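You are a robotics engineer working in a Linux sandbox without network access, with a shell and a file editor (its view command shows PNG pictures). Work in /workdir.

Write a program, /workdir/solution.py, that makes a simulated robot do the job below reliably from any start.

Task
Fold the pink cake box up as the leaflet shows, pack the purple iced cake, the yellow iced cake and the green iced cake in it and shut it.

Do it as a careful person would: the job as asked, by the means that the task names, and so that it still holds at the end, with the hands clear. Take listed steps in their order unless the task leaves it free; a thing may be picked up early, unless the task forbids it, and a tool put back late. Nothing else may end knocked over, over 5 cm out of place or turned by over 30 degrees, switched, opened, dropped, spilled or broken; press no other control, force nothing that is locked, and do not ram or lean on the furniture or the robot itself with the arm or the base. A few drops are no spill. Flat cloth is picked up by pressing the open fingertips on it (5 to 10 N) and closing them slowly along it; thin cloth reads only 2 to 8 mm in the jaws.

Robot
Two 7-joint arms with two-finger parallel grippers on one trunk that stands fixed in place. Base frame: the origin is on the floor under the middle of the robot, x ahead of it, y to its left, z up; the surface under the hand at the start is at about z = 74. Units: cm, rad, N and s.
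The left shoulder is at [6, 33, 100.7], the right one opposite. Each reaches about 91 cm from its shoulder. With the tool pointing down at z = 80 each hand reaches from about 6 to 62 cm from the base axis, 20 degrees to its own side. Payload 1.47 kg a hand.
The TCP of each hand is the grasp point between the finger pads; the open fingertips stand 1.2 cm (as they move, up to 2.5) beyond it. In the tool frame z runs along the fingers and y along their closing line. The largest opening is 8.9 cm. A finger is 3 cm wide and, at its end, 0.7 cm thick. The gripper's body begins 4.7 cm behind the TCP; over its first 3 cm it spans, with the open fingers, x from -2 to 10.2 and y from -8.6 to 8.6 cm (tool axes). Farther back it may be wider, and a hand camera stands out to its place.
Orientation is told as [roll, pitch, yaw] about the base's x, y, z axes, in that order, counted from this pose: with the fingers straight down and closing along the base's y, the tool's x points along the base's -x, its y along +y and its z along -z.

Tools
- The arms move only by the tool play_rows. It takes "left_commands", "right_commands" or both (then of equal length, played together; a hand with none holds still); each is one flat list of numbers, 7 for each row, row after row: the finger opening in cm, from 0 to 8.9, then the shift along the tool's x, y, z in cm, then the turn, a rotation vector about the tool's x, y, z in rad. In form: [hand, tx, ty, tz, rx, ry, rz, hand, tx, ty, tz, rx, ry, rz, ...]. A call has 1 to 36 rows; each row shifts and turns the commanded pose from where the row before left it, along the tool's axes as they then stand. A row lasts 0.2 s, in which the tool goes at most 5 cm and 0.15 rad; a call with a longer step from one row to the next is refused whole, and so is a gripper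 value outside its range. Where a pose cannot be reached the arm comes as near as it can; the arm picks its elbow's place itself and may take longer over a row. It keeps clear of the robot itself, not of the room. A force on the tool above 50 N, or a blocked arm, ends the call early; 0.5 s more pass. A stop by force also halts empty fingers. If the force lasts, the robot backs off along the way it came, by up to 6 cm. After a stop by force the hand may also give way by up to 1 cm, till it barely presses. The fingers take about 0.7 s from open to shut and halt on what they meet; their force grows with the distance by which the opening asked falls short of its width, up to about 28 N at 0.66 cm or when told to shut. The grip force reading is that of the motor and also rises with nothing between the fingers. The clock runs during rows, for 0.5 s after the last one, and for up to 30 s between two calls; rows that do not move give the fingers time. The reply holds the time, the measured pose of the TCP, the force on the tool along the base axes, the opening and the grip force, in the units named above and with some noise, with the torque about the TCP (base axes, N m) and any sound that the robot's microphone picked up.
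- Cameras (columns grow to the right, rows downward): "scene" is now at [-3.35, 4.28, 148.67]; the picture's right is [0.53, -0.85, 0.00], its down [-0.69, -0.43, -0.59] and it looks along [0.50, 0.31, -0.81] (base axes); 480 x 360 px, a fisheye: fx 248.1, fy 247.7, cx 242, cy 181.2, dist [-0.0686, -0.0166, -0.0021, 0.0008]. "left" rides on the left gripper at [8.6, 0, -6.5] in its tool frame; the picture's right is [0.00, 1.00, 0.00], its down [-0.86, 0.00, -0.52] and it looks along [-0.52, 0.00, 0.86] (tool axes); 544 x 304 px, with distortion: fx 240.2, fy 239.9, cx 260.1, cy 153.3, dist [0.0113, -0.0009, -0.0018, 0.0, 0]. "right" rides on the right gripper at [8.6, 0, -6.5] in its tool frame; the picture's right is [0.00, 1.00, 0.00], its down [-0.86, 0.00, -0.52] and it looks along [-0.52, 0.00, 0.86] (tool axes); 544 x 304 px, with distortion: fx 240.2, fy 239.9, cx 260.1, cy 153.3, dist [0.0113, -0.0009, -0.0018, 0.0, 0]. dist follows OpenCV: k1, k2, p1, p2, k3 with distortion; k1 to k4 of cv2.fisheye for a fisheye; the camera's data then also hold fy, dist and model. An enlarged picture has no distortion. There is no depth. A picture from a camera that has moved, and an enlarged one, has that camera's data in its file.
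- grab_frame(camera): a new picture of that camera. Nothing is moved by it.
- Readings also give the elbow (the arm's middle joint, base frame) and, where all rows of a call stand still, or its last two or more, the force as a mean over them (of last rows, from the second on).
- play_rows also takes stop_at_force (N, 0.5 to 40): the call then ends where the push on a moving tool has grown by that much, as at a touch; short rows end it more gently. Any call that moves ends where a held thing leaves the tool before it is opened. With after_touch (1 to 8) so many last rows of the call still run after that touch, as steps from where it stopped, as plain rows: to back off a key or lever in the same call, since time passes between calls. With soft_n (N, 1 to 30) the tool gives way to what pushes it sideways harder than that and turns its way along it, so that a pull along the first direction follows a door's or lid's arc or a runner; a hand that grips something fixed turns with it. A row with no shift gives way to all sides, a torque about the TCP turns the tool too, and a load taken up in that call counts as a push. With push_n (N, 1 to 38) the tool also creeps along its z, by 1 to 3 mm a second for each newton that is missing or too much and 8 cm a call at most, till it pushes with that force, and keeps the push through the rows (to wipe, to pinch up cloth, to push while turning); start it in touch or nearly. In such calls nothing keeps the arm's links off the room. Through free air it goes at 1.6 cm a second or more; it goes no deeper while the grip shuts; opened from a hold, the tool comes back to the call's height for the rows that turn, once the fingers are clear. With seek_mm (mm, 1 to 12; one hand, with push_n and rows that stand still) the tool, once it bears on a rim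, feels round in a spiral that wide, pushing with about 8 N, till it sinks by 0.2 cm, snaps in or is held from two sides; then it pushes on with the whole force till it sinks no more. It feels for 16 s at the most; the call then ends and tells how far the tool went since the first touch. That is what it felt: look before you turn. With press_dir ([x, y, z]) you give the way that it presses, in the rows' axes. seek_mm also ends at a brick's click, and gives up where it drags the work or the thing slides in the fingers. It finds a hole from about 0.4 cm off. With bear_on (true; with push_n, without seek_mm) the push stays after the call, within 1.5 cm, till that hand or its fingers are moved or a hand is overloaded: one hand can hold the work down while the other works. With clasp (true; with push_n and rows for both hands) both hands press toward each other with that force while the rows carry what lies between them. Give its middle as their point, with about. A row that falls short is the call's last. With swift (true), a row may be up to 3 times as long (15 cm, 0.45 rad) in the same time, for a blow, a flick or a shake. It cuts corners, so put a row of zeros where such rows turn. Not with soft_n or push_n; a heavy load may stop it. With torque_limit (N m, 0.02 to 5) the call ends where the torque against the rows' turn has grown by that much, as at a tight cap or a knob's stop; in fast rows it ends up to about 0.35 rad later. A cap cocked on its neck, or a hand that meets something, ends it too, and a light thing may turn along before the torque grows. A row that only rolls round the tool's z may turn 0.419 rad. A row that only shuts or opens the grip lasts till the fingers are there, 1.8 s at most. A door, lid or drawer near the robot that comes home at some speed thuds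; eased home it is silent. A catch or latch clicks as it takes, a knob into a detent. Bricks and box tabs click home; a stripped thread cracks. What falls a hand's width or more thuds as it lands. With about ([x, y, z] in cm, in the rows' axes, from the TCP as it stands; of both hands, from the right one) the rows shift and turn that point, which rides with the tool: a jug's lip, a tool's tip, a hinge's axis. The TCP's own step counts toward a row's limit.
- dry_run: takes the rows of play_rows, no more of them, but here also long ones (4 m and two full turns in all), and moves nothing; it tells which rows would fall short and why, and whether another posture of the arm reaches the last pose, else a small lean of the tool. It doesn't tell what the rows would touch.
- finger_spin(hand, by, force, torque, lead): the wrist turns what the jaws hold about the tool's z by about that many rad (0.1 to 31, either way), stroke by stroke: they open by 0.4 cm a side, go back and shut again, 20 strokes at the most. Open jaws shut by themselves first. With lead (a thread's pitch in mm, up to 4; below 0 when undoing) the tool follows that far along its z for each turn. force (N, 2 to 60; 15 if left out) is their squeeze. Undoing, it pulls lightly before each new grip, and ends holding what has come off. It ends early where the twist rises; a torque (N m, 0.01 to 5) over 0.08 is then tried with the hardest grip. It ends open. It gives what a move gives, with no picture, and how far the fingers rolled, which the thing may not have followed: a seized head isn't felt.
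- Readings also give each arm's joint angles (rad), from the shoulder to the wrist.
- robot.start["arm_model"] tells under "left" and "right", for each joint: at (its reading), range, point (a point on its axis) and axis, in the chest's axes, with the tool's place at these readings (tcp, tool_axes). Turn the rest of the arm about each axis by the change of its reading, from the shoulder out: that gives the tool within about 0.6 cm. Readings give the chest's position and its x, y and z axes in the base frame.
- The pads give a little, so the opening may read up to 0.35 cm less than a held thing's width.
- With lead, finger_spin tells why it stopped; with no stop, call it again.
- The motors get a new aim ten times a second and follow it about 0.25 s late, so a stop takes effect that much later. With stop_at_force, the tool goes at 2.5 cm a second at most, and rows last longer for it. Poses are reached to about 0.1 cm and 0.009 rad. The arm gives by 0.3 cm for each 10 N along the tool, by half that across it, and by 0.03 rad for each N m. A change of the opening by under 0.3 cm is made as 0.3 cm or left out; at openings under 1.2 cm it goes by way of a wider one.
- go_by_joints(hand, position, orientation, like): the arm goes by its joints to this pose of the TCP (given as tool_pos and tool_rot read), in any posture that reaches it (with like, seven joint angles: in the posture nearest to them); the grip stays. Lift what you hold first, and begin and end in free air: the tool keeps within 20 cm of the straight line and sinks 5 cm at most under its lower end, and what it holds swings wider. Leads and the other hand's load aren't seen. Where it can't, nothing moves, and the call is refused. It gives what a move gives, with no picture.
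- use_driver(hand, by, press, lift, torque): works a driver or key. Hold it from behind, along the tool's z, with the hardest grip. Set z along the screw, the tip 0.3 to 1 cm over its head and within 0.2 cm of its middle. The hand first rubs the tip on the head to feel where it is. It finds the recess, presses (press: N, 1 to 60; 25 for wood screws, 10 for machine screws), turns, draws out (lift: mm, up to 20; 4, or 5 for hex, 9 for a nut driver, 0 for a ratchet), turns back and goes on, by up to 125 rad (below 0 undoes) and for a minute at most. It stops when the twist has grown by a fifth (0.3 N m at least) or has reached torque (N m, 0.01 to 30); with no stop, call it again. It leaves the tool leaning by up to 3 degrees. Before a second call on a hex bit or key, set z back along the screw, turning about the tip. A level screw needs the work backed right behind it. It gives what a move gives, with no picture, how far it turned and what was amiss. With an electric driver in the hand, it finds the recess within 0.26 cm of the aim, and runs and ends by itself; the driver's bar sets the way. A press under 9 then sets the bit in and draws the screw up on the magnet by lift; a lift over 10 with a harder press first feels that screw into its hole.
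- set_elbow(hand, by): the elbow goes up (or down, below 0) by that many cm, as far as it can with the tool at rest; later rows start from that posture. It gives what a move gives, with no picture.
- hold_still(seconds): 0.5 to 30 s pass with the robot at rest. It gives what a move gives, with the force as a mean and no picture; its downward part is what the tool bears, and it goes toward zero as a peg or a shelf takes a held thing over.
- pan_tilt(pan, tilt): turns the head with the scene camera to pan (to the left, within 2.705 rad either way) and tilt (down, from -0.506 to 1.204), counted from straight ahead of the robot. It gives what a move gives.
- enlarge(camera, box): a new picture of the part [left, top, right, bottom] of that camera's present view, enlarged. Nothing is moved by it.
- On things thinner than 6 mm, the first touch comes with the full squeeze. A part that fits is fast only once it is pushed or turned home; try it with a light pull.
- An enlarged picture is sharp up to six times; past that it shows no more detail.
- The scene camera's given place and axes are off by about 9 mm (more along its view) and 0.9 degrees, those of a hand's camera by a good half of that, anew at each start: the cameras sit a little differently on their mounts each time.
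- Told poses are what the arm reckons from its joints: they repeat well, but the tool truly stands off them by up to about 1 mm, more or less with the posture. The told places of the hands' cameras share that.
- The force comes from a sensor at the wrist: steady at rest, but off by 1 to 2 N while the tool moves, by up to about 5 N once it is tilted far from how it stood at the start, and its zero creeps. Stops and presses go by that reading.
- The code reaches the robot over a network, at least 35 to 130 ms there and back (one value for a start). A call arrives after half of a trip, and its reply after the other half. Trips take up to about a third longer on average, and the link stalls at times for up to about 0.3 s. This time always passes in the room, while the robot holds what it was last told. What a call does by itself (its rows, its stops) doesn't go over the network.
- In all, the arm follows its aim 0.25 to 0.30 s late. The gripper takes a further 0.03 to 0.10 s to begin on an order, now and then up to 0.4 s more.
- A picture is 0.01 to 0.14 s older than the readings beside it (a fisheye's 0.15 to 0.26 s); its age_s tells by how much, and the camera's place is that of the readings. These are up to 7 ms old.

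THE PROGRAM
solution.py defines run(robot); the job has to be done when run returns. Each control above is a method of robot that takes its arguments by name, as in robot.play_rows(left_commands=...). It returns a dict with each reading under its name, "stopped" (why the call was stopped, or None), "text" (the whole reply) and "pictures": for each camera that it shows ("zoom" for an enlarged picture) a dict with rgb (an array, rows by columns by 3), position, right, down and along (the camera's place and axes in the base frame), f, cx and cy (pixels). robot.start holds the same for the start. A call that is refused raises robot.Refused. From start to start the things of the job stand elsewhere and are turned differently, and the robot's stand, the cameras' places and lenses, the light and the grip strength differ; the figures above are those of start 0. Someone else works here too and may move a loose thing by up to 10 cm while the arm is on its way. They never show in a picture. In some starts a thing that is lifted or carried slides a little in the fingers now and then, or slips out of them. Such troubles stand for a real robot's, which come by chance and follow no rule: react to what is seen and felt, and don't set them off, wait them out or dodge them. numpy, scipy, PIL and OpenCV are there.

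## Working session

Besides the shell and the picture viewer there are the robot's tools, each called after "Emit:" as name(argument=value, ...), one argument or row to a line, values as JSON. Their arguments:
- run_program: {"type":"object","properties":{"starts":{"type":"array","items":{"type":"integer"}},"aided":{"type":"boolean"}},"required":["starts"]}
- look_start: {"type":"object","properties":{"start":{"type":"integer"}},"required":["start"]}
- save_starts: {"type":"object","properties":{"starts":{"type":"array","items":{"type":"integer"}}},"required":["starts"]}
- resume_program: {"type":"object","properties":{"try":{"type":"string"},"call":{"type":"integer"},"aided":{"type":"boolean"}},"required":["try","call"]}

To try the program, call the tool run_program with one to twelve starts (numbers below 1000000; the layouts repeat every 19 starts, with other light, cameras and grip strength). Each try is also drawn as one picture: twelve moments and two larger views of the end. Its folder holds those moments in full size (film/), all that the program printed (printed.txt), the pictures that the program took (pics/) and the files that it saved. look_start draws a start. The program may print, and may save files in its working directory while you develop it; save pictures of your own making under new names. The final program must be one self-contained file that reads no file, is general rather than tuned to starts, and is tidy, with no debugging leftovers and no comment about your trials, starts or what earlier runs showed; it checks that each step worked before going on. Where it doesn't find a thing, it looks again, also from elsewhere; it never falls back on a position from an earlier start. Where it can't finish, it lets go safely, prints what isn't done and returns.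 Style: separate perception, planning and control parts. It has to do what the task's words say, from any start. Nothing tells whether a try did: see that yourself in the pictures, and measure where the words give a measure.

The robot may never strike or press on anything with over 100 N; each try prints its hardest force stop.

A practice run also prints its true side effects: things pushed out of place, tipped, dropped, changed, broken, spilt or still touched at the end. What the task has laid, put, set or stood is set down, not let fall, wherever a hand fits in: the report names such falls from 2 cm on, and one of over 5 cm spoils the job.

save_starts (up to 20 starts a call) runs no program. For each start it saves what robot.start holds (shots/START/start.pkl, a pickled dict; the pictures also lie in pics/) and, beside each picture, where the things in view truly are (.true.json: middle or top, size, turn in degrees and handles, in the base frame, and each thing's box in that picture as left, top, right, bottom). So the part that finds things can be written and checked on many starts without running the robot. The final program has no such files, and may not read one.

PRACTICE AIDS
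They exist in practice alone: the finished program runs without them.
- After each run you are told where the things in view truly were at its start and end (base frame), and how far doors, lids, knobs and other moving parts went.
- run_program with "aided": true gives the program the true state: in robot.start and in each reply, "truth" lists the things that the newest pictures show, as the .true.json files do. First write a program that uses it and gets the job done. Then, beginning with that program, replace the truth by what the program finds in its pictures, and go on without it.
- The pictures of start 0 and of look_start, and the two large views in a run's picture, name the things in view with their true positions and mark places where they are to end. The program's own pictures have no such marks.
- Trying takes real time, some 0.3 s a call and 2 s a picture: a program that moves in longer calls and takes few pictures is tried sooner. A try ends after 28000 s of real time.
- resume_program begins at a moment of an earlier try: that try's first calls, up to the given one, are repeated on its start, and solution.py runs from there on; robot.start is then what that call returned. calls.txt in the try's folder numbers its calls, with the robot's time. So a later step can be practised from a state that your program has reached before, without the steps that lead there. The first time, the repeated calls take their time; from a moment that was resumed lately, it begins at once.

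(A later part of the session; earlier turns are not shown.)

Emit:
run_program(
  starts=[1016,1017,1018,1019,1020,1021,1022,1023,1024,1025,1026,1027],
  aided=false,
)

```text
start 1016: the program ran to its end; ended at 1182 s after 734 calls; force stops 0; side effects: none; picture: runs/081_start1016/film.png
truly, at the start (base frame, cm): pink cake box middle [46.5, 19.9, 74.1], turned -72.0 degrees; purple iced cake middle [53.7, 43.2, 75.2], turned -58.0 degrees; pink cake box inside top [46.7, 20.0, 74.3], turned -72.0 degrees; yellow iced cake middle [29.3, 34.1, 75.2], turned 91.0 degrees; green iced cake middle [35.3, -13.0, 75.2], turned -87.0 degrees; pink cake box right front ear middle [41.1, 6.9, 74.1], turned to -0.0 degrees (shut 90.0, open 0.0); pink cake box left front ear middle [34.6, 27.5, 74.1], turned to -0.0 degrees (shut 90.0, open 0.0); pink cake box right side middle [49.8, 9.6, 74.1], turned to 0.0 degrees (shut 90.0, open 0.0); pink cake box left side middle [43.2, 30.2, 74.1], turned to 0.0 degrees (shut 90.0, open 0.0); pink cake box right back ear middle [58.1, 12.3, 74.1], turned to 0.0 degrees (shut 90.0, open 0.0); pink cake box front wall middle [38.1, 17.2, 74.1], turned to -0.0 degrees (shut 90.0, open 0.0); pink cake box wall top middle [35.7, 16.5, 74.1], turned to -0.0 degrees (shut 90.0, open 0.0); pink cake box left back ear middle [51.6, 32.8, 74.1], turned to 0.0 degrees (shut 90.0, open 0.0); pink cake box inner wall middle [33.4, 15.7, 74.1], turned to 0.0 degrees (shut 90.0, open 0.0); pink cake box back wall middle [54.9, 22.6, 74.1], turned to -0.0 degrees (shut 90.0, open 0.0); pink cake box right lid wing middle [66.0, 15.8, 74.1], turned to 0.0 degrees (shut 90.0, open 0.0)
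truly, at the end (base frame, cm): pink cake box middle [47.0, 2.7, 74.1], turned -3.0 degrees; purple iced cake middle [42.0, 3.6, 75.5], turned -93.0 degrees; pink cake box inside top [47.0, 2.9, 74.3], turned -3.0 degrees; yellow iced cake middle [47.0, 3.3, 75.5], turned 87.0 degrees; green iced cake middle [52.0, 3.1, 75.5], turned -93.0 degrees; napkin middle [53.0, -34.4, 75.9], its own corners [[51.6, -37.1, 74.0], [42.5, -32.7, 74.1], [51.8, -25.9, 74.6], [65.9, -41.5, 74.1]], 24% lying open; pink cake box wall top middle [46.6, -3.6, 78.5], turned to 81.1 degrees (shut 90.0, open 0.0); pink cake box front wall middle [46.6, -3.9, 76.3], turned to 89.4 degrees (shut 90.0, open 0.0); pink cake box inner wall middle [46.7, -3.2, 76.4], turned to 97.9 degrees (shut 90.0, open 0.0); pink cake box lid flap middle [46.7, -2.8, 76.7], turned to 86.5 degrees (shut 90.0, open 0.0); pink cake box right front ear middle [52.5, -3.9, 76.3], turned to 89.6 degrees (shut 90.0, open 0.0); pink cake box back wall middle [47.4, 9.5, 76.3], turned to 87.0 degrees (shut 90.0, open 0.0); pink cake box left back ear middle [41.2, 9.4, 76.3], turned to 89.3 degrees (shut 90.0, open 0.0); pink cake box right back ear middle [53.5, 8.7, 76.3], turned to 89.4 degrees (shut 90.0, open 0.0); pink cake box lid middle [47.1, 3.4, 78.4], turned to 93.0 degrees (shut 90.0, open 0.0); pink cake box left lid wing middle [38.9, 3.6, 76.8], turned to 92.8 degrees (shut 90.0, open 0.0)
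truly, parts that move: pink cake box right front ear turns from 90 (shut) to 0 (open) degrees: -0 at the start, -71.4 to 146.2 on the way, 89.6 at the end; pink cake box left front ear turns from 90 (shut) to 0 (open) degrees: -0 at the start, -70 to 149.8 on the way, 89.6 at the end; pink cake box right side turns from 90 (shut) to 0 (open) degrees: 0 at the start, -0.3 to 158.4 on the way, 90.9 at the end; pink cake box left side turns from 90 (shut) to 0 (open) degrees: 0 at the start, 0 to 158 on the way, 90.1 at the end; pink cake box right back ear turns from 90 (shut) to 0 (open) degrees: 0 at the start, -71.4 to 145.9 on the way, 89.4 at the end; pink cake box front wall turns from 90 (shut) to 0 (open) degrees: -0 at the start, -0 to 90.7 on the way, 89.4 at the end; pink cake box wall top turns from 90 (shut) to 0 (open) degrees: -0 at the start, -0.1 to 98.6 on the way, 81.1 at the end; pink cake box left back ear turns from 90 (shut) to 0 (open) degrees: 0 at the start, -70 to 142.2 on the way, 89.3 at the end
Could not pack the purple cake: stopped in row 2 (left hand): the arm was blocked; the commanded pose is now the measured one
The box is folded, packed and shut.

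start 1017: the program ran to its end; ended at 1133 s after 677 calls; force stops 0; side effects: none; picture: runs/081_start1017/film.png
truly, at the start (base frame, cm): pink cake box middle [51.0, 17.8, 74.1], turned 81.0 degrees; purple iced cake middle [45.1, 37.3, 75.2], turned 34.0 degrees; pink cake box inside top [50.8, 17.8, 74.3], turned 81.0 degrees; yellow iced cake middle [57.9, 41.5, 75.2], turned -154.0 degrees; green iced cake middle [51.7, -2.2, 75.2], turned -20.0 degrees; pink cake box right lid wing middle [35.4, 30.2, 74.1], turned to 0.0 degrees (shut 90.0, open 0.0); pink cake box left side middle [49.3, 7.1, 74.1], turned to 0.0 degrees (shut 90.0, open 0.0); pink cake box right back ear middle [44.0, 29.8, 74.1], turned to 0.0 degrees (shut 90.0, open 0.0); pink cake box left back ear middle [40.7, 8.5, 74.1], turned to 0.0 degrees (shut 90.0, open 0.0); pink cake box left front ear middle [58.3, 5.7, 74.1], turned to -0.0 degrees (shut 90.0, open 0.0); pink cake box lid middle [34.1, 20.5, 74.1], turned to -0.0 degrees (shut 90.0, open 0.0); pink cake box lid flap middle [26.3, 21.7, 74.1], turned to -0.0 degrees (shut 90.0, open 0.0); pink cake box left lid wing middle [32.3, 10.8, 74.1], turned to 0.0 degrees (shut 90.0, open 0.0); pink cake box right side middle [52.7, 28.5, 74.1], turned to 0.0 degrees (shut 90.0, open 0.0); pink cake box back wall middle [42.3, 19.2, 74.1], turned to -0.0 degrees (shut 90.0, open 0.0); pink cake box front wall middle [59.7, 16.4, 74.1], turned to -0.0 degrees (shut 90.0, open 0.0)
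truly, at the end (base frame, cm): pink cake box middle [48.3, 2.4, 74.1], turned 2.0 degrees; purple iced cake middle [43.3, 2.8, 75.5], turned 92.0 degrees; pink cake box inside top [48.3, 2.6, 74.3], turned 2.0 degrees; yellow iced cake middle [48.3, 3.0, 75.5], turned -88.0 degrees; green iced cake middle [53.0, 3.2, 75.5], turned -88.0 degrees; napkin middle [58.0, -34.4, 75.9], its own corners [[56.6, -37.1, 74.0], [47.5, -32.7, 74.1], [56.8, -25.9, 74.6], [70.9, -41.5, 74.1]], 24% lying open; pink cake box wall top middle [48.5, -3.9, 78.5], turned to 81.7 degrees (shut 90.0, open 0.0); pink cake box front wall middle [48.5, -4.3, 76.3], turned to 89.4 degrees (shut 90.0, open 0.0); pink cake box inner wall middle [48.5, -3.6, 76.4], turned to 97.2 degrees (shut 90.0, open 0.0); pink cake box lid flap middle [48.5, -3.1, 76.6], turned to 85.9 degrees (shut 90.0, open 0.0); pink cake box right front ear middle [54.4, -3.7, 76.3], turned to 89.6 degrees (shut 90.0, open 0.0); pink cake box back wall middle [48.0, 9.2, 76.3], turned to 87.1 degrees (shut 90.0, open 0.0); pink cake box left back ear middle [41.9, 8.5, 76.3], turned to 89.4 degrees (shut 90.0, open 0.0); pink cake box right back ear middle [54.3, 9.0, 76.3], turned to 89.4 degrees (shut 90.0, open 0.0); pink cake box lid middle [48.2, 3.1, 78.4], turned to 93.6 degrees (shut 90.0, open 0.0); pink cake box left side middle [39.7, 2.1, 76.3], turned to 90.9 degrees (shut 90.0, open 0.0)
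truly, parts that move: pink cake box right lid wing turns from 90 (shut) to 0 (open) degrees: 0 at the start, 0 to 160.7 on the way, 95.4 at the end; pink cake box left side turns from 90 (shut) to 0 (open) degrees: 0 at the start, -0.1 to 159.2 on the way, 90.9 at the end; pink cake box right back ear turns from 90 (shut) to 0 (open) degrees: 0 at the start, -70.4 to 143.1 on the way, 89.4 at the end; pink cake box left back ear turns from 90 (shut) to 0 (open) degrees: 0 at the start, -73.9 to 144.8 on the way, 89.4 at the end; pink cake box left front ear turns from 90 (shut) to 0 (open) degrees: -0 at the start, -74 to 150.3 on the way, 89.6 at the end; pink cake box lid turns from 90 (shut) to 0 (open) degrees: -0 at the start, -0.2 to 93.6 on the way, 93.6 at the end; pink cake box lid flap turns from 90 (shut) to 0 (open) degrees: -0 at the start, -0 to 121.5 on the way, 85.9 at the end; pink cake box left lid wing turns from 90 (shut) to 0 (open) degrees: 0 at the start, 0 to 155 on the way, 91.9 at the end
The box is folded, packed and shut.

start 1018: the program ran to its end; ended at 1068 s after 653 calls; force stops 0; side effects: none; picture: runs/081_start1018/film.png
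truly, at the start (base frame, cm): pink cake box middle [50.9, 24.0, 74.1], turned -99.0 degrees; purple iced cake middle [38.5, 48.1, 75.2], turned -17.0 degrees; pink cake box inside top [51.1, 24.0, 74.3], turned -99.0 degrees; yellow iced cake middle [61.6, 47.1, 75.2], turned 119.0 degrees; green iced cake middle [41.3, 7.2, 75.2], turned 170.0 degrees; pink cake box left front ear middle [43.6, 36.1, 74.1], turned to -0.0 degrees (shut 90.0, open 0.0); pink cake box right front ear middle [40.3, 14.8, 74.1], turned to -0.0 degrees (shut 90.0, open 0.0); pink cake box inner wall middle [37.3, 26.2, 74.1], turned to 0.0 degrees (shut 90.0, open 0.0); pink cake box wall top middle [39.7, 25.8, 74.1], turned to -0.0 degrees (shut 90.0, open 0.0); pink cake box right side middle [49.3, 13.4, 74.1], turned to 0.0 degrees (shut 90.0, open 0.0); pink cake box front wall middle [42.2, 25.4, 74.1], turned to -0.0 degrees (shut 90.0, open 0.0); pink cake box left side middle [52.6, 34.7, 74.1], turned to 0.0 degrees (shut 90.0, open 0.0); pink cake box right back ear middle [57.9, 12.0, 74.1], turned to 0.0 degrees (shut 90.0, open 0.0); pink cake box left back ear middle [61.2, 33.4, 74.1], turned to 0.0 degrees (shut 90.0, open 0.0); pink cake box back wall middle [59.6, 22.7, 74.1], turned to -0.0 degrees (shut 90.0, open 0.0); pink cake box right lid wing middle [66.6, 11.7, 74.1], turned to 0.0 degrees (shut 90.0, open 0.0)
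truly, at the end (base frame, cm): pink cake box middle [47.6, 12.3, 74.1], turned -3.0 degrees; purple iced cake middle [42.4, 13.1, 75.5], turned -93.0 degrees; pink cake box inside top [47.6, 12.5, 74.3], turned -3.0 degrees; yellow iced cake middle [47.3, 12.7, 75.5], turned 88.0 degrees; green iced cake middle [52.5, 12.5, 75.5], turned 87.0 degrees; napkin middle [58.1, -24.4, 75.9], its own corners [[56.6, -27.1, 74.0], [47.6, -22.7, 74.1], [56.8, -15.9, 74.6], [70.9, -31.4, 74.1]], 24% lying open; pink cake box wall top middle [47.2, 6.0, 78.5], turned to 81.0 degrees (shut 90.0, open 0.0); pink cake box front wall middle [47.2, 5.7, 76.3], turned to 89.4 degrees (shut 90.0, open 0.0); pink cake box inner wall middle [47.2, 6.4, 76.4], turned to 98.0 degrees (shut 90.0, open 0.0); pink cake box left front ear middle [41.3, 6.3, 76.3], turned to 89.5 degrees (shut 90.0, open 0.0); pink cake box lid flap middle [47.2, 6.8, 76.5], turned to 85.6 degrees (shut 90.0, open 0.0); pink cake box right front ear middle [53.1, 5.7, 76.2], turned to 89.6 degrees (shut 90.0, open 0.0); pink cake box back wall middle [48.0, 19.1, 76.3], turned to 87.1 degrees (shut 90.0, open 0.0); pink cake box left back ear middle [41.7, 19.0, 76.3], turned to 89.3 degrees (shut 90.0, open 0.0); pink cake box right back ear middle [54.1, 18.3, 76.2], turned to 89.4 degrees (shut 90.0, open 0.0); pink cake box lid middle [47.6, 13.0, 78.3], turned to 94.0 degrees (shut 90.0, open 0.0)
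truly, parts that move: pink cake box left front ear turns from 90 (shut) to 0 (open) degrees: -0 at the start, -72.8 to 150 on the way, 89.5 at the end; pink cake box right front ear turns from 90 (shut) to 0 (open) degrees: -0 at the start, -70 to 146.9 on the way, 89.6 at the end; pink cake box inner wall turns from 90 (shut) to 0 (open) degrees: 0 at the start, 0 to 109.2 on the way, 98 at the end; pink cake box wall top turns from 90 (shut) to 0 (open) degrees: -0 at the start, -0.1 to 99.1 on the way, 81 at the end; pink cake box right side turns from 90 (shut) to 0 (open) degrees: 0 at the start, -0.1 to 158 on the way, 91.4 at the end; pink cake box front wall turns from 90 (shut) to 0 (open) degrees: -0 at the start, -0 to 90.7 on the way, 89.4 at the end; pink cake box left side turns from 90 (shut) to 0 (open) degrees: 0 at the start, 0 to 158.8 on the way, 89.8 at the end; pink cake box right back ear turns from 90 (shut) to 0 (open) degrees: 0 at the start, -70 to 146.3 on the way, 89.4 at the end
The box is folded, packed and shut.

start 1019: the program ran to its end; ended at 1238 s after 725 calls; force stops 0; side effects: none; picture: runs/081_start1019/film.png
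truly, at the start (base frame, cm): pink cake box middle [42.9, 19.6, 74.1], turned -128.0 degrees; purple iced cake middle [32.0, 46.2, 75.2], turned 37.0 degrees; pink cake box inside top [43.0, 19.4, 74.3], turned -128.0 degrees; yellow iced cake middle [50.1, 37.5, 75.2], turned -14.0 degrees; green iced cake middle [33.0, -1.6, 75.2], turned 155.0 degrees; pink cake box right lid wing middle [50.4, 1.1, 74.1], turned to 0.0 degrees (shut 90.0, open 0.0); pink cake box right back ear middle [43.0, 5.7, 74.1], turned to 0.0 degrees (shut 90.0, open 0.0); pink cake box lid middle [56.3, 8.9, 74.1], turned to -0.0 degrees (shut 90.0, open 0.0); pink cake box back wall middle [49.8, 14.1, 74.1], turned to -0.0 degrees (shut 90.0, open 0.0); pink cake box right side middle [36.1, 11.1, 74.1], turned to 0.0 degrees (shut 90.0, open 0.0); pink cake box lid flap middle [62.4, 4.0, 74.1], turned to 0.0 degrees (shut 90.0, open 0.0); pink cake box left lid wing middle [62.6, 16.4, 74.1], turned to 0.0 degrees (shut 90.0, open 0.0); pink cake box right front ear middle [29.1, 16.7, 74.1], turned to -0.0 degrees (shut 90.0, open 0.0); pink cake box left back ear middle [56.4, 22.5, 74.1], turned to 0.0 degrees (shut 90.0, open 0.0); pink cake box left front ear middle [42.5, 33.6, 74.1], turned to -0.0 degrees (shut 90.0, open 0.0); pink cake box front wall middle [35.9, 25.0, 74.1], turned to -0.0 degrees (shut 90.0, open 0.0)
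truly, at the end (base frame, cm): pink cake box middle [41.2, 7.3, 74.1], turned -4.0 degrees; purple iced cake middle [36.2, 8.1, 75.5], turned 86.0 degrees; pink cake box inside top [41.2, 7.5, 74.3], turned -4.0 degrees; yellow iced cake middle [41.1, 7.9, 75.5], turned -94.0 degrees; green iced cake middle [46.1, 7.6, 75.5], turned 85.0 degrees; napkin middle [48.0, -29.4, 75.9], its own corners [[46.6, -32.1, 74.0], [37.5, -27.7, 74.1], [46.8, -20.9, 74.6], [60.9, -36.5, 74.1]], 24% lying open; pink cake box wall top middle [40.7, 1.0, 78.5], turned to 81.2 degrees (shut 90.0, open 0.0); pink cake box front wall middle [40.7, 0.7, 76.3], turned to 89.4 degrees (shut 90.0, open 0.0); pink cake box inner wall middle [40.7, 1.4, 76.4], turned to 97.7 degrees (shut 90.0, open 0.0); pink cake box lid flap middle [40.8, 1.8, 76.8], turned to 86.6 degrees (shut 90.0, open 0.0); pink cake box left front ear middle [34.8, 1.4, 76.3], turned to 89.6 degrees (shut 90.0, open 0.0); pink cake box right front ear middle [46.6, 0.6, 76.3], turned to 89.6 degrees (shut 90.0, open 0.0); pink cake box back wall middle [41.6, 14.1, 76.3], turned to 87.0 degrees (shut 90.0, open 0.0); pink cake box left back ear middle [35.4, 14.1, 76.3], turned to 89.4 degrees (shut 90.0, open 0.0); pink cake box right back ear middle [47.8, 13.2, 76.3], turned to 89.4 degrees (shut 90.0, open 0.0); pink cake box lid middle [41.2, 8.0, 78.5], turned to 92.8 degrees (shut 90.0, open 0.0)
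truly, parts that move: pink cake box right lid wing turns from 90 (shut) to 0 (open) degrees: 0 at the start, 0 to 159.5 on the way, 94.7 at the end; pink cake box right back ear turns from 90 (shut) to 0 (open) degrees: 0 at the start, -70.2 to 145 on the way, 89.4 at the end; pink cake box lid turns from 90 (shut) to 0 (open) degrees: -0 at the start, -0.2 to 92.8 on the way, 92.8 at the end; pink cake box back wall turns from 90 (shut) to 0 (open) degrees: -0 at the start, -0.3 to 90.6 on the way, 87 at the end; pink cake box right side turns from 90 (shut) to 0 (open) degrees: 0 at the start, -0.1 to 158.1 on the way, 90.9 at the end; pink cake box lid flap turns from 90 (shut) to 0 (open) degrees: 0 at the start, 0 to 122.7 on the way, 86.6 at the end; pink cake box left lid wing turns from 90 (shut) to 0 (open) degrees: 0 at the start, 0 to 153.7 on the way, 91.2 at the end; pink cake box right front ear turns from 90 (shut) to 0 (open) degrees: -0 at the start, -70.3 to 148.3 on the way, 89.6 at the end
The box is folded, packed and shut.

start 1020: the program ran to its end; ended at 1095 s after 659 calls; force stops 0; side effects: none; picture: runs/081_start1020/film.png
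truly, at the start (base frame, cm): pink cake box middle [41.3, 20.3, 74.1], turned -64.0 degrees; purple iced cake middle [33.2, 47.2, 75.2], turned -1.0 degrees; pink cake box inside top [41.5, 20.3, 74.3], turned -64.0 degrees; yellow iced cake middle [45.8, 44.2, 75.2], turned -77.0 degrees; green iced cake middle [39.3, -2.4, 75.2], turned 12.0 degrees; pink cake box right side middle [46.1, 10.6, 74.1], turned to 0.0 degrees (shut 90.0, open 0.0); pink cake box right front ear middle [38.0, 6.6, 74.1], turned to -0.0 degrees (shut 90.0, open 0.0); pink cake box right back ear middle [54.0, 14.5, 74.1], turned to 0.0 degrees (shut 90.0, open 0.0); pink cake box left side middle [36.5, 30.0, 74.1], turned to 0.0 degrees (shut 90.0, open 0.0); pink cake box front wall middle [33.4, 16.3, 74.1], turned to -0.0 degrees (shut 90.0, open 0.0); pink cake box left back ear middle [44.4, 33.8, 74.1], turned to 0.0 degrees (shut 90.0, open 0.0); pink cake box left front ear middle [28.4, 25.9, 74.1], turned to -0.0 degrees (shut 90.0, open 0.0); pink cake box wall top middle [31.2, 15.2, 74.1], turned to -0.0 degrees (shut 90.0, open 0.0); pink cake box back wall middle [49.2, 24.2, 74.1], turned to -0.0 degrees (shut 90.0, open 0.0); pink cake box inner wall middle [29.0, 14.2, 74.1], turned to 0.0 degrees (shut 90.0, open 0.0); pink cake box right lid wing middle [61.2, 19.2, 74.1], turned to 0.0 degrees (shut 90.0, open 0.0)
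truly, at the end (base frame, cm): pink cake box middle [43.2, 8.0, 74.1], turned -3.0 degrees; purple iced cake middle [38.4, 8.8, 75.5], turned 89.0 degrees; pink cake box inside top [43.2, 8.2, 74.3], turned -3.0 degrees; yellow iced cake middle [43.2, 8.6, 75.5], turned -89.0 degrees; green iced cake middle [48.3, 8.5, 75.5], turned 87.0 degrees; napkin middle [53.0, -29.4, 75.9], its own corners [[51.6, -32.1, 74.0], [42.5, -27.7, 74.1], [51.8, -20.9, 74.6], [65.9, -36.5, 74.1]], 24% lying open; pink cake box wall top middle [42.9, 1.7, 78.5], turned to 80.9 degrees (shut 90.0, open 0.0); pink cake box front wall middle [42.8, 1.4, 76.3], turned to 89.4 degrees (shut 90.0, open 0.0); pink cake box inner wall middle [42.9, 2.1, 76.4], turned to 98.0 degrees (shut 90.0, open 0.0); pink cake box lid flap middle [42.9, 2.5, 76.8], turned to 86.8 degrees (shut 90.0, open 0.0); pink cake box left front ear middle [36.9, 2.0, 76.3], turned to 89.6 degrees (shut 90.0, open 0.0); pink cake box right front ear middle [48.8, 1.4, 76.3], turned to 89.6 degrees (shut 90.0, open 0.0); pink cake box back wall middle [43.5, 14.8, 76.3], turned to 87.0 degrees (shut 90.0, open 0.0); pink cake box left back ear middle [37.3, 14.7, 76.3], turned to 89.4 degrees (shut 90.0, open 0.0); pink cake box right back ear middle [49.7, 14.1, 76.3], turned to 89.4 degrees (shut 90.0, open 0.0); pink cake box lid middle [43.2, 8.8, 78.5], turned to 92.6 degrees (shut 90.0, open 0.0)
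truly, parts that move: pink cake box right side turns from 90 (shut) to 0 (open) degrees: 0 at the start, -0.1 to 158.2 on the way, 90.7 at the end; pink cake box right front ear turns from 90 (shut) to 0 (open) degrees: -0 at the start, -70.8 to 147.4 on the way, 89.6 at the end; pink cake box right back ear turns from 90 (shut) to 0 (open) degrees: 0 at the start, -70.8 to 143.6 on the way, 89.4 at the end; pink cake box left side turns from 90 (shut) to 0 (open) degrees: 0 at the start, 0 to 159.1 on the way, 90.4 at the end; pink cake box front wall turns from 90 (shut) to 0 (open) degrees: -0 at the start, -0 to 90.8 on the way, 89.4 at the end; pink cake box left back ear turns from 90 (shut) to 0 (open) degrees: 0 at the start, -73.5 to 142.5 on the way, 89.4 at the end; pink cake box left front ear turns from 90 (shut) to 0 (open) degrees: -0 at the start, -73.6 to 149.3 on the way, 89.6 at the end; pink cake box wall top turns from 90 (shut) to 0 (open) degrees: -0 at the start, -0.1 to 99.2 on the way, 80.9 at the end
The box is folded, packed and shut.

start 1021: the program ran to its end; ended at 1106 s after 678 calls; force stops 0; side effects: none; picture: runs/081_start1021/film.png
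truly, at the start (base frame, cm): pink cake box middle [37.5, 25.9, 74.1], turned -86.0 degrees; purple iced cake middle [40.3, 52.4, 75.2], turned 107.0 degrees; pink cake box inside top [37.7, 26.0, 74.3], turned -86.0 degrees; yellow iced cake middle [51.7, 46.0, 75.2], turned 41.0 degrees; green iced cake middle [36.5, 5.6, 75.2], turned 130.0 degrees; pink cake box right back ear middle [47.1, 15.9, 74.1], turned to 0.0 degrees (shut 90.0, open 0.0); pink cake box right side middle [38.4, 15.2, 74.1], turned to 0.0 degrees (shut 90.0, open 0.0); pink cake box right lid wing middle [55.6, 17.5, 74.1], turned to 0.0 degrees (shut 90.0, open 0.0); pink cake box right front ear middle [29.4, 14.5, 74.1], turned to -0.0 degrees (shut 90.0, open 0.0); pink cake box left back ear middle [45.4, 37.4, 74.1], turned to 0.0 degrees (shut 90.0, open 0.0); pink cake box back wall middle [46.3, 26.6, 74.1], turned to -0.0 degrees (shut 90.0, open 0.0); pink cake box left side middle [36.7, 36.7, 74.1], turned to 0.0 degrees (shut 90.0, open 0.0); pink cake box left lid wing middle [54.1, 37.1, 74.1], turned to 0.0 degrees (shut 90.0, open 0.0); pink cake box lid middle [54.6, 27.3, 74.1], turned to -0.0 degrees (shut 90.0, open 0.0); pink cake box front wall middle [28.7, 25.3, 74.1], turned to -0.0 degrees (shut 90.0, open 0.0); pink cake box left front ear middle [27.7, 36.0, 74.1], turned to -0.0 degrees (shut 90.0, open 0.0)
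truly, at the end (base frame, cm): pink cake box middle [47.1, 12.4, 74.1], turned -3.0 degrees; purple iced cake middle [42.0, 13.2, 75.5], turned 86.0 degrees; pink cake box inside top [47.1, 12.5, 74.3], turned -3.0 degrees; yellow iced cake middle [47.1, 13.0, 75.5], turned 86.0 degrees; green iced cake middle [52.1, 12.8, 75.5], turned 88.0 degrees; napkin middle [53.0, -24.4, 75.9], its own corners [[51.6, -27.1, 74.0], [42.5, -22.7, 74.1], [51.8, -15.9, 74.6], [65.9, -31.5, 74.1]], 24% lying open; pink cake box wall top middle [46.8, 6.0, 78.5], turned to 81.4 degrees (shut 90.0, open 0.0); pink cake box front wall middle [46.8, 5.7, 76.3], turned to 89.4 degrees (shut 90.0, open 0.0); pink cake box inner wall middle [46.8, 6.4, 76.4], turned to 97.5 degrees (shut 90.0, open 0.0); pink cake box left front ear middle [40.9, 6.3, 76.3], turned to 89.6 degrees (shut 90.0, open 0.0); pink cake box lid flap middle [46.8, 6.8, 76.6], turned to 85.9 degrees (shut 90.0, open 0.0); pink cake box back wall middle [47.4, 19.1, 76.3], turned to 87.1 degrees (shut 90.0, open 0.0); pink cake box left back ear middle [41.2, 19.0, 76.3], turned to 89.4 degrees (shut 90.0, open 0.0); pink cake box right back ear middle [53.6, 18.4, 76.3], turned to 89.4 degrees (shut 90.0, open 0.0); pink cake box lid middle [47.1, 13.1, 78.4], turned to 93.6 degrees (shut 90.0, open 0.0); pink cake box left side middle [38.5, 12.8, 76.3], turned to 90.1 degrees (shut 90.0, open 0.0)
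truly, parts that move: pink cake box right back ear turns from 90 (shut) to 0 (open) degrees: 0 at the start, -70.4 to 143.8 on the way, 89.4 at the end; pink cake box right side turns from 90 (shut) to 0 (open) degrees: 0 at the start, -0.5 to 158.1 on the way, 90.7 at the end; pink cake box right lid wing turns from 90 (shut) to 0 (open) degrees: 0 at the start, 0 to 158 on the way, 93.8 at the end; pink cake box right front ear turns from 90 (shut) to 0 (open) degrees: -0 at the start, -70.5 to 148.9 on the way, 89.6 at the end; pink cake box left back ear turns from 90 (shut) to 0 (open) degrees: 0 at the start, -71.4 to 142 on the way, 89.4 at the end; pink cake box back wall turns from 90 (shut) to 0 (open) degrees: -0 at the start, -0.2 to 90.6 on the way, 87.1 at the end; pink cake box left side turns from 90 (shut) to 0 (open) degrees: 0 at the start, 0 to 158.4 on the way, 90.1 at the end; pink cake box left lid wing turns from 90 (shut) to 0 (open) degrees: 0 at the start, 0 to 154.6 on the way, 91.8 at the end
The box is folded, packed and shut.

start 1022: the program ran to its end; ended at 1141 s after 705 calls; force stops 0; side effects: none; picture: runs/081_start1022/film.png
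truly, at the start (base frame, cm): pink cake box middle [55.6, 18.4, 74.1], turned -79.0 degrees; purple iced cake middle [52.5, 40.1, 75.2], turned -140.0 degrees; pink cake box inside top [55.8, 18.5, 74.3], turned -79.0 degrees; yellow iced cake middle [43.6, 43.1, 75.2], turned 116.0 degrees; green iced cake middle [69.0, -6.3, 75.2], turned -78.0 degrees; pink cake box right front ear middle [48.9, 6.1, 74.1], turned to -0.0 degrees (shut 90.0, open 0.0); pink cake box right side middle [57.7, 7.8, 74.1], turned to 0.0 degrees (shut 90.0, open 0.0); pink cake box front wall middle [46.9, 16.7, 74.1], turned to -0.0 degrees (shut 90.0, open 0.0); pink cake box wall top middle [44.5, 16.2, 74.1], turned to -0.0 degrees (shut 90.0, open 0.0); pink cake box inner wall middle [42.1, 15.7, 74.1], turned to 0.0 degrees (shut 90.0, open 0.0); pink cake box right back ear middle [66.3, 9.6, 74.1], turned to 0.0 degrees (shut 90.0, open 0.0); pink cake box left front ear middle [44.6, 27.2, 74.1], turned to -0.0 degrees (shut 90.0, open 0.0); pink cake box back wall middle [64.3, 20.2, 74.1], turned to -0.0 degrees (shut 90.0, open 0.0); pink cake box left side middle [53.5, 29.0, 74.1], turned to 0.0 degrees (shut 90.0, open 0.0); pink cake box right lid wing middle [74.6, 12.2, 74.1], turned to 0.0 degrees (shut 90.0, open 0.0); pink cake box lid middle [72.4, 21.8, 74.1], turned to -0.0 degrees (shut 90.0, open 0.0)
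truly, at the end (base frame, cm): pink cake box middle [49.9, 2.5, 74.1], turned -3.0 degrees; purple iced cake middle [44.9, 3.3, 75.5], turned -93.0 degrees; pink cake box inside top [49.9, 2.7, 74.3], turned -3.0 degrees; yellow iced cake middle [50.1, 3.0, 75.5], turned 90.0 degrees; pink cake box wall top middle [49.6, -3.8, 78.5], turned to 81.3 degrees (shut 90.0, open 0.0); napkin middle [63.0, -34.4, 75.9], its own corners [[61.6, -37.1, 74.0], [52.5, -32.7, 74.1], [61.8, -25.9, 74.6], [75.9, -41.5, 74.1]], 24% lying open; pink cake box front wall middle [49.6, -4.1, 76.3], turned to 89.4 degrees (shut 90.0, open 0.0); pink cake box inner wall middle [49.6, -3.4, 76.4], turned to 97.6 degrees (shut 90.0, open 0.0); pink cake box lid flap middle [49.6, -3.0, 76.4], turned to 85.2 degrees (shut 90.0, open 0.0); pink cake box right front ear middle [55.5, -4.1, 76.2], turned to 89.6 degrees (shut 90.0, open 0.0); pink cake box left back ear middle [44.0, 9.2, 76.3], turned to 89.4 degrees (shut 90.0, open 0.0); pink cake box back wall middle [50.2, 9.3, 76.3], turned to 87.2 degrees (shut 90.0, open 0.0); pink cake box right back ear middle [56.4, 8.6, 76.2], turned to 89.4 degrees (shut 90.0, open 0.0); pink cake box lid middle [49.9, 3.2, 78.3], turned to 94.3 degrees (shut 90.0, open 0.0); pink cake box left side middle [41.3, 3.0, 76.3], turned to 90.7 degrees (shut 90.0, open 0.0); pink cake box left lid wing middle [41.8, 3.4, 76.7], turned to 91.1 degrees (shut 90.0, open 0.0)
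truly, parts that move: pink cake box right front ear turns from 90 (shut) to 0 (open) degrees: -0 at the start, -69.5 to 148.8 on the way, 89.6 at the end; pink cake box right side turns from 90 (shut) to 0 (open) degrees: 0 at the start, -0.1 to 157.9 on the way, 91.1 at the end; pink cake box front wall turns from 90 (shut) to 0 (open) degrees: -0 at the start, -0 to 90.7 on the way, 89.4 at the end; pink cake box wall top turns from 90 (shut) to 0 (open) degrees: -0 at the start, -0.1 to 99 on the way, 81.3 at the end; pink cake box inner wall turns from 90 (shut) to 0 (open) degrees: 0 at the start, 0 to 109.5 on the way, 97.6 at the end; pink cake box right back ear turns from 90 (shut) to 0 (open) degrees: 0 at the start, -69.5 to 145.6 on the way, 89.4 at the end; pink cake box left front ear turns from 90 (shut) to 0 (open) degrees: -0 at the start, -72.2 to 146.3 on the way, 89.6 at the end; pink cake box back wall turns from 90 (shut) to 0 (open) degrees: -0 at the start, -0.3 to 90.6 on the way, 87.2 at the end
The box is folded, packed and shut.

start 1023: the program ran to its end; ended at 1095 s after 628 calls; force stops 0; side effects: none; picture: runs/081_start1023/film.png
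truly, at the start (base frame, cm): pink cake box middle [40.8, 30.7, 74.1], turned -111.0 degrees; purple iced cake middle [30.6, 54.7, 75.2], turned 54.0 degrees; pink cake box inside top [41.0, 30.7, 74.3], turned -111.0 degrees; yellow iced cake middle [53.0, 49.0, 75.2], turned 127.0 degrees; green iced cake middle [38.4, 11.5, 75.2], turned 13.0 degrees; pink cake box inner wall middle [28.0, 35.7, 74.1], turned to 0.0 degrees (shut 90.0, open 0.0); pink cake box left front ear middle [36.3, 44.1, 74.1], turned to -0.0 degrees (shut 90.0, open 0.0); pink cake box wall top middle [30.2, 34.8, 74.1], turned to -0.0 degrees (shut 90.0, open 0.0); pink cake box front wall middle [32.6, 33.9, 74.1], turned to -0.0 degrees (shut 90.0, open 0.0); pink cake box right lid wing middle [53.5, 15.3, 74.1], turned to 0.0 degrees (shut 90.0, open 0.0); pink cake box right back ear middle [45.1, 17.5, 74.1], turned to 0.0 degrees (shut 90.0, open 0.0); pink cake box left side middle [44.7, 40.8, 74.1], turned to 0.0 degrees (shut 90.0, open 0.0); pink cake box right side middle [36.9, 20.6, 74.1], turned to 0.0 degrees (shut 90.0, open 0.0); pink cake box right front ear middle [28.5, 23.9, 74.1], turned to -0.0 degrees (shut 90.0, open 0.0); napkin middle [53.1, -19.4, 75.9], its own corners [[51.6, -22.1, 74.0], [42.6, -17.7, 74.1], [51.8, -10.9, 74.6], [65.9, -26.5, 74.1]], 24% lying open; pink cake box lid middle [56.8, 24.6, 74.1], turned to -0.0 degrees (shut 90.0, open 0.0)
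truly, at the end (base frame, cm): pink cake box middle [44.1, 16.7, 74.1], turned -2.0 degrees; purple iced cake middle [39.4, 17.1, 75.5], turned 88.0 degrees; pink cake box inside top [44.1, 16.8, 74.3], turned -2.0 degrees; yellow iced cake middle [44.3, 17.0, 75.5], turned 89.0 degrees; green iced cake middle [49.0, 17.2, 75.5], turned 87.0 degrees; napkin middle [53.1, -19.4, 75.9], its own corners [[51.6, -22.1, 74.0], [42.6, -17.7, 74.1], [51.8, -10.9, 74.6], [65.9, -26.5, 74.1]], 24% lying open; pink cake box wall top middle [43.9, 10.3, 78.5], turned to 81.4 degrees (shut 90.0, open 0.0); pink cake box front wall middle [43.9, 10.0, 76.3], turned to 89.4 degrees (shut 90.0, open 0.0); pink cake box inner wall middle [43.9, 10.7, 76.4], turned to 97.6 degrees (shut 90.0, open 0.0); pink cake box left front ear middle [38.0, 10.5, 76.2], turned to 89.6 degrees (shut 90.0, open 0.0); pink cake box lid flap middle [44.0, 11.1, 76.8], turned to 86.7 degrees (shut 90.0, open 0.0); pink cake box right front ear middle [49.8, 10.1, 76.3], turned to 89.6 degrees (shut 90.0, open 0.0); pink cake box back wall middle [44.4, 23.4, 76.3], turned to 87.0 degrees (shut 90.0, open 0.0); pink cake box left back ear middle [38.2, 23.2, 76.2], turned to 89.4 degrees (shut 90.0, open 0.0); pink cake box right back ear middle [50.5, 22.8, 76.2], turned to 89.4 degrees (shut 90.0, open 0.0); pink cake box lid middle [44.2, 17.4, 78.5], turned to 92.7 degrees (shut 90.0, open 0.0)
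truly, parts that move: pink cake box inner wall turns from 90 (shut) to 0 (open) degrees: 0 at the start, 0 to 109.2 on the way, 97.6 at the end; pink cake box left front ear turns from 90 (shut) to 0 (open) degrees: -0 at the start, -74.1 to 145.9 on the way, 89.6 at the end; pink cake box wall top turns from 90 (shut) to 0 (open) degrees: -0 at the start, -0 to 99.1 on the way, 81.4 at the end; pink cake box front wall turns from 90 (shut) to 0 (open) degrees: -0 at the start, -0 to 90.8 on the way, 89.4 at the end; pink cake box right lid wing turns from 90 (shut) to 0 (open) degrees: 0 at the start, 0 to 159.2 on the way, 94.5 at the end; pink cake box right back ear turns from 90 (shut) to 0 (open) degrees: 0 at the start, -69.8 to 147.1 on the way, 89.4 at the end; pink cake box left side turns from 90 (shut) to 0 (open) degrees: 0 at the start, 0 to 159.3 on the way, 91.1 at the end; pink cake box right side turns from 90 (shut) to 0 (open) degrees: 0 at the start, -0.2 to 157.9 on the way, 90.9 at the end
The box is folded, packed and shut.

start 1024: the program ran to its end; ended at 1052 s after 632 calls; force stops 0; side effects: none; picture: runs/081_start1024/film.png
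truly, at the start (base frame, cm): pink cake box middle [44.8, 14.5, 74.1], turned -73.0 degrees; purple iced cake middle [43.5, 38.5, 75.2], turned -122.0 degrees; pink cake box inside top [45.0, 14.6, 74.3], turned -73.0 degrees; yellow iced cake middle [35.3, 37.5, 75.2], turned -172.0 degrees; green iced cake middle [54.4, -7.1, 75.2], turned -18.0 degrees; pink cake box right side middle [48.0, 4.2, 74.1], turned to 0.0 degrees (shut 90.0, open 0.0); pink cake box right front ear middle [39.4, 1.5, 74.1], turned to -0.0 degrees (shut 90.0, open 0.0); pink cake box right back ear middle [56.4, 6.8, 74.1], turned to 0.0 degrees (shut 90.0, open 0.0); pink cake box front wall middle [36.4, 11.9, 74.1], turned to -0.0 degrees (shut 90.0, open 0.0); pink cake box wall top middle [34.0, 11.2, 74.1], turned to -0.0 degrees (shut 90.0, open 0.0); pink cake box inner wall middle [31.7, 10.5, 74.1], turned to 0.0 degrees (shut 90.0, open 0.0); pink cake box back wall middle [53.3, 17.1, 74.1], turned to -0.0 degrees (shut 90.0, open 0.0); pink cake box right lid wing middle [64.3, 10.3, 74.1], turned to 0.0 degrees (shut 90.0, open 0.0); pink cake box lid middle [61.2, 19.6, 74.1], turned to -0.0 degrees (shut 90.0, open 0.0); pink cake box left back ear middle [50.0, 27.4, 74.1], turned to 0.0 degrees (shut 90.0, open 0.0); pink cake box left side middle [41.6, 24.8, 74.1], turned to 0.0 degrees (shut 90.0, open 0.0)
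truly, at the end (base frame, cm): pink cake box middle [46.3, 2.8, 74.1], turned -4.0 degrees; purple iced cake middle [41.6, 3.9, 75.5], turned -95.0 degrees; pink cake box inside top [46.4, 3.0, 74.3], turned -4.0 degrees; yellow iced cake middle [46.5, 3.6, 75.5], turned -94.0 degrees; napkin middle [53.1, -34.4, 75.9], its own corners [[51.6, -37.1, 74.0], [42.6, -32.7, 74.1], [51.8, -25.9, 74.6], [65.9, -41.5, 74.1]], 24% lying open; pink cake box wall top middle [45.9, -3.5, 78.5], turned to 80.8 degrees (shut 90.0, open 0.0); pink cake box front wall middle [45.9, -3.8, 76.3], turned to 89.4 degrees (shut 90.0, open 0.0); pink cake box inner wall middle [45.9, -3.1, 76.4], turned to 98.2 degrees (shut 90.0, open 0.0); pink cake box left front ear middle [40.0, -3.1, 76.3], turned to 89.6 degrees (shut 90.0, open 0.0); pink cake box lid flap middle [45.9, -2.7, 76.5], turned to 85.6 degrees (shut 90.0, open 0.0); pink cake box right front ear middle [51.8, -3.9, 76.3], turned to 89.6 degrees (shut 90.0, open 0.0); pink cake box back wall middle [46.8, 9.6, 76.3], turned to 87.1 degrees (shut 90.0, open 0.0); pink cake box left back ear middle [40.6, 9.6, 76.3], turned to 89.4 degrees (shut 90.0, open 0.0); pink cake box right back ear middle [53.0, 8.7, 76.3], turned to 89.3 degrees (shut 90.0, open 0.0); pink cake box lid middle [46.4, 3.5, 78.3], turned to 94.0 degrees (shut 90.0, open 0.0); pink cake box left side middle [37.7, 3.5, 76.3], turned to 90.6 degrees (shut 90.0, open 0.0)
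truly, parts that move: pink cake box right side turns from 90 (shut) to 0 (open) degrees: 0 at the start, -0.1 to 158.5 on the way, 90.1 at the end; pink cake box right front ear turns from 90 (shut) to 0 (open) degrees: -0 at the start, -71.6 to 148.6 on the way, 89.6 at the end; pink cake box right back ear turns from 90 (shut) to 0 (open) degrees: 0 at the start, -71.6 to 143 on the way, 89.3 at the end; pink cake box front wall turns from 90 (shut) to 0 (open) degrees: -0 at the start, -0 to 90.9 on the way, 89.4 at the end; pink cake box wall top turns from 90 (shut) to 0 (open) degrees: -0 at the start, -0.1 to 99.1 on the way, 80.8 at the end; pink cake box inner wall turns from 90 (shut) to 0 (open) degrees: 0 at the start, 0 to 109.5 on the way, 98.2 at the end; pink cake box back wall turns from 90 (shut) to 0 (open) degrees: -0 at the start, -0.3 to 90.6 on the way, 87.1 at the end; pink cake box right lid wing turns from 90 (shut) to 0 (open) degrees: 0 at the start, 0 to 158.5 on the way, 94.1 at the end
The box is folded, packed and shut.

start 1025: the program ran to its end; ended at 1111 s after 682 calls; force stops 0; side effects: none; picture: runs/081_start1025/film.png
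truly, at the start (base frame, cm): pink cake box middle [47.5, 12.4, 74.1], turned -70.0 degrees; purple iced cake middle [45.3, 31.1, 75.2], turned -51.0 degrees; pink cake box inside top [47.7, 12.4, 74.3], turned -70.0 degrees; yellow iced cake middle [38.7, 41.1, 75.2], turned -82.0 degrees; green iced cake middle [50.7, -7.1, 75.2], turned -174.0 degrees; pink cake box right side middle [51.3, 2.2, 74.1], turned to 0.0 degrees (shut 90.0, open 0.0); pink cake box right front ear middle [42.8, -0.9, 74.1], turned to -0.0 degrees (shut 90.0, open 0.0); pink cake box right back ear middle [59.5, 5.2, 74.1], turned to 0.0 degrees (shut 90.0, open 0.0); pink cake box front wall middle [39.2, 9.3, 74.1], turned to -0.0 degrees (shut 90.0, open 0.0); pink cake box wall top middle [36.9, 8.5, 74.1], turned to -0.0 degrees (shut 90.0, open 0.0); pink cake box back wall middle [55.8, 15.4, 74.1], turned to -0.0 degrees (shut 90.0, open 0.0); pink cake box inner wall middle [34.6, 7.6, 74.1], turned to 0.0 degrees (shut 90.0, open 0.0); pink cake box right lid wing middle [67.2, 9.1, 74.1], turned to 0.0 degrees (shut 90.0, open 0.0); pink cake box lid middle [63.6, 18.3, 74.1], turned to -0.0 degrees (shut 90.0, open 0.0); pink cake box left side middle [43.8, 22.5, 74.1], turned to 0.0 degrees (shut 90.0, open 0.0); pink cake box left front ear middle [35.3, 19.4, 74.1], turned to -0.0 degrees (shut 90.0, open 0.0)
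truly, at the end (base frame, cm): pink cake box middle [47.8, 2.9, 74.1], turned -3.0 degrees; purple iced cake middle [43.1, 3.8, 75.5], turned -94.0 degrees; pink cake box inside top [47.8, 3.0, 74.3], turned -3.0 degrees; yellow iced cake middle [48.0, 3.4, 75.5], turned -91.0 degrees; napkin middle [53.0, -34.4, 75.9], its own corners [[51.6, -37.1, 74.0], [42.5, -32.7, 74.1], [51.8, -25.9, 74.6], [65.9, -41.5, 74.1]], 24% lying open; pink cake box wall top middle [47.5, -3.5, 78.5], turned to 81.1 degrees (shut 90.0, open 0.0); pink cake box front wall middle [47.4, -3.8, 76.3], turned to 89.4 degrees (shut 90.0, open 0.0); pink cake box inner wall middle [47.5, -3.1, 76.4], turned to 97.8 degrees (shut 90.0, open 0.0); pink cake box lid flap middle [47.5, -2.6, 76.7], turned to 86.2 degrees (shut 90.0, open 0.0); pink cake box right front ear middle [53.3, -3.8, 76.2], turned to 89.6 degrees (shut 90.0, open 0.0); pink cake box back wall middle [48.2, 9.6, 76.3], turned to 87.1 degrees (shut 90.0, open 0.0); pink cake box left back ear middle [42.0, 9.6, 76.3], turned to 89.4 degrees (shut 90.0, open 0.0); pink cake box right back ear middle [54.4, 8.8, 76.2], turned to 89.4 degrees (shut 90.0, open 0.0); pink cake box lid middle [47.9, 3.6, 78.4], turned to 93.2 degrees (shut 90.0, open 0.0); pink cake box left side middle [39.2, 3.4, 76.3], turned to 90.6 degrees (shut 90.0, open 0.0); pink cake box left lid wing middle [39.7, 3.8, 76.8], turned to 92.8 degrees (shut 90.0, open 0.0)
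truly, parts that move: pink cake box right side turns from 90 (shut) to 0 (open) degrees: 0 at the start, -0.1 to 158.2 on the way, 91.1 at the end; pink cake box right front ear turns from 90 (shut) to 0 (open) degrees: -0 at the start, -70.8 to 149.3 on the way, 89.6 at the end; pink cake box right back ear turns from 90 (shut) to 0 (open) degrees: 0 at the start, -70.8 to 144.8 on the way, 89.4 at the end; pink cake box front wall turns from 90 (shut) to 0 (open) degrees: -0 at the start, -0 to 90.7 on the way, 89.4 at the end; pink cake box wall top turns from 90 (shut) to 0 (open) degrees: -0 at the start, -0.1 to 98.9 on the way, 81.1 at the end; pink cake box back wall turns from 90 (shut) to 0 (open) degrees: -0 at the start, -0.3 to 90.6 on the way, 87.1 at the end; pink cake box inner wall turns from 90 (shut) to 0 (open) degrees: 0 at the start, 0 to 109.3 on the way, 97.8 at the end; pink cake box right lid wing turns from 90 (shut) to 0 (open) degrees: 0 at the start, 0 to 159.8 on the way, 94.9 at the end
The box is folded, packed and shut.

start 1026: the program ran to its end; ended at 1047 s after 630 calls; force stops 0; side effects: none; picture: runs/081_start1026/film.png
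truly, at the start (base frame, cm): pink cake box middle [50.2, 24.1, 74.1], turned -59.0 degrees; purple iced cake middle [42.4, 46.2, 75.2], turned 139.0 degrees; pink cake box inside top [50.4, 24.2, 74.3], turned -59.0 degrees; yellow iced cake middle [53.6, 49.2, 75.2], turned 144.0 degrees; green iced cake middle [64.0, 7.0, 75.2], turned 148.0 degrees; pink cake box right front ear middle [47.9, 10.3, 74.1], turned to -0.0 degrees (shut 90.0, open 0.0); pink cake box right side middle [55.7, 14.8, 74.1], turned to 0.0 degrees (shut 90.0, open 0.0); pink cake box left side middle [44.7, 33.5, 74.1], turned to 0.0 degrees (shut 90.0, open 0.0); pink cake box inner wall middle [38.4, 17.1, 74.1], turned to 0.0 degrees (shut 90.0, open 0.0); pink cake box wall top middle [40.5, 18.4, 74.1], turned to -0.0 degrees (shut 90.0, open 0.0); pink cake box front wall middle [42.6, 19.7, 74.1], turned to -0.0 degrees (shut 90.0, open 0.0); pink cake box left back ear middle [52.3, 37.9, 74.1], turned to 0.0 degrees (shut 90.0, open 0.0); pink cake box left front ear middle [36.9, 28.8, 74.1], turned to -0.0 degrees (shut 90.0, open 0.0); pink cake box left lid wing middle [60.2, 41.4, 74.1], turned to 0.0 degrees (shut 90.0, open 0.0); pink cake box right back ear middle [63.2, 19.3, 74.1], turned to 0.0 degrees (shut 90.0, open 0.0); pink cake box back wall middle [57.8, 28.6, 74.1], turned to -0.0 degrees (shut 90.0, open 0.0)
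truly, at the end (base frame, cm): pink cake box middle [49.9, 12.5, 74.1], turned -4.0 degrees; purple iced cake middle [44.9, 13.4, 75.5], turned 86.0 degrees; pink cake box inside top [49.9, 12.6, 74.3], turned -4.0 degrees; yellow iced cake middle [49.8, 13.0, 75.5], turned -95.0 degrees; pink cake box wall top middle [49.4, 6.1, 78.5], turned to 81.0 degrees (shut 90.0, open 0.0); napkin middle [63.1, -24.4, 75.9], its own corners [[61.6, -27.1, 74.0], [52.6, -22.7, 74.1], [61.8, -15.9, 74.6], [75.9, -31.4, 74.1]], 24% lying open; pink cake box front wall middle [49.4, 5.8, 76.3], turned to 89.4 degrees (shut 90.0, open 0.0); pink cake box inner wall middle [49.5, 6.5, 76.4], turned to 97.9 degrees (shut 90.0, open 0.0); pink cake box left front ear middle [43.5, 6.6, 76.3], turned to 89.6 degrees (shut 90.0, open 0.0); pink cake box lid flap middle [49.5, 7.0, 76.5], turned to 85.7 degrees (shut 90.0, open 0.0); pink cake box left back ear middle [44.1, 19.2, 76.3], turned to 89.4 degrees (shut 90.0, open 0.0); pink cake box back wall middle [50.3, 19.2, 76.3], turned to 87.1 degrees (shut 90.0, open 0.0); pink cake box right back ear middle [56.5, 18.4, 76.2], turned to 89.4 degrees (shut 90.0, open 0.0); pink cake box lid middle [49.9, 13.2, 78.3], turned to 93.8 degrees (shut 90.0, open 0.0); pink cake box left side middle [41.3, 13.1, 76.3], turned to 90.2 degrees (shut 90.0, open 0.0); pink cake box left lid wing middle [41.7, 13.5, 76.7], turned to 90.8 degrees (shut 90.0, open 0.0)
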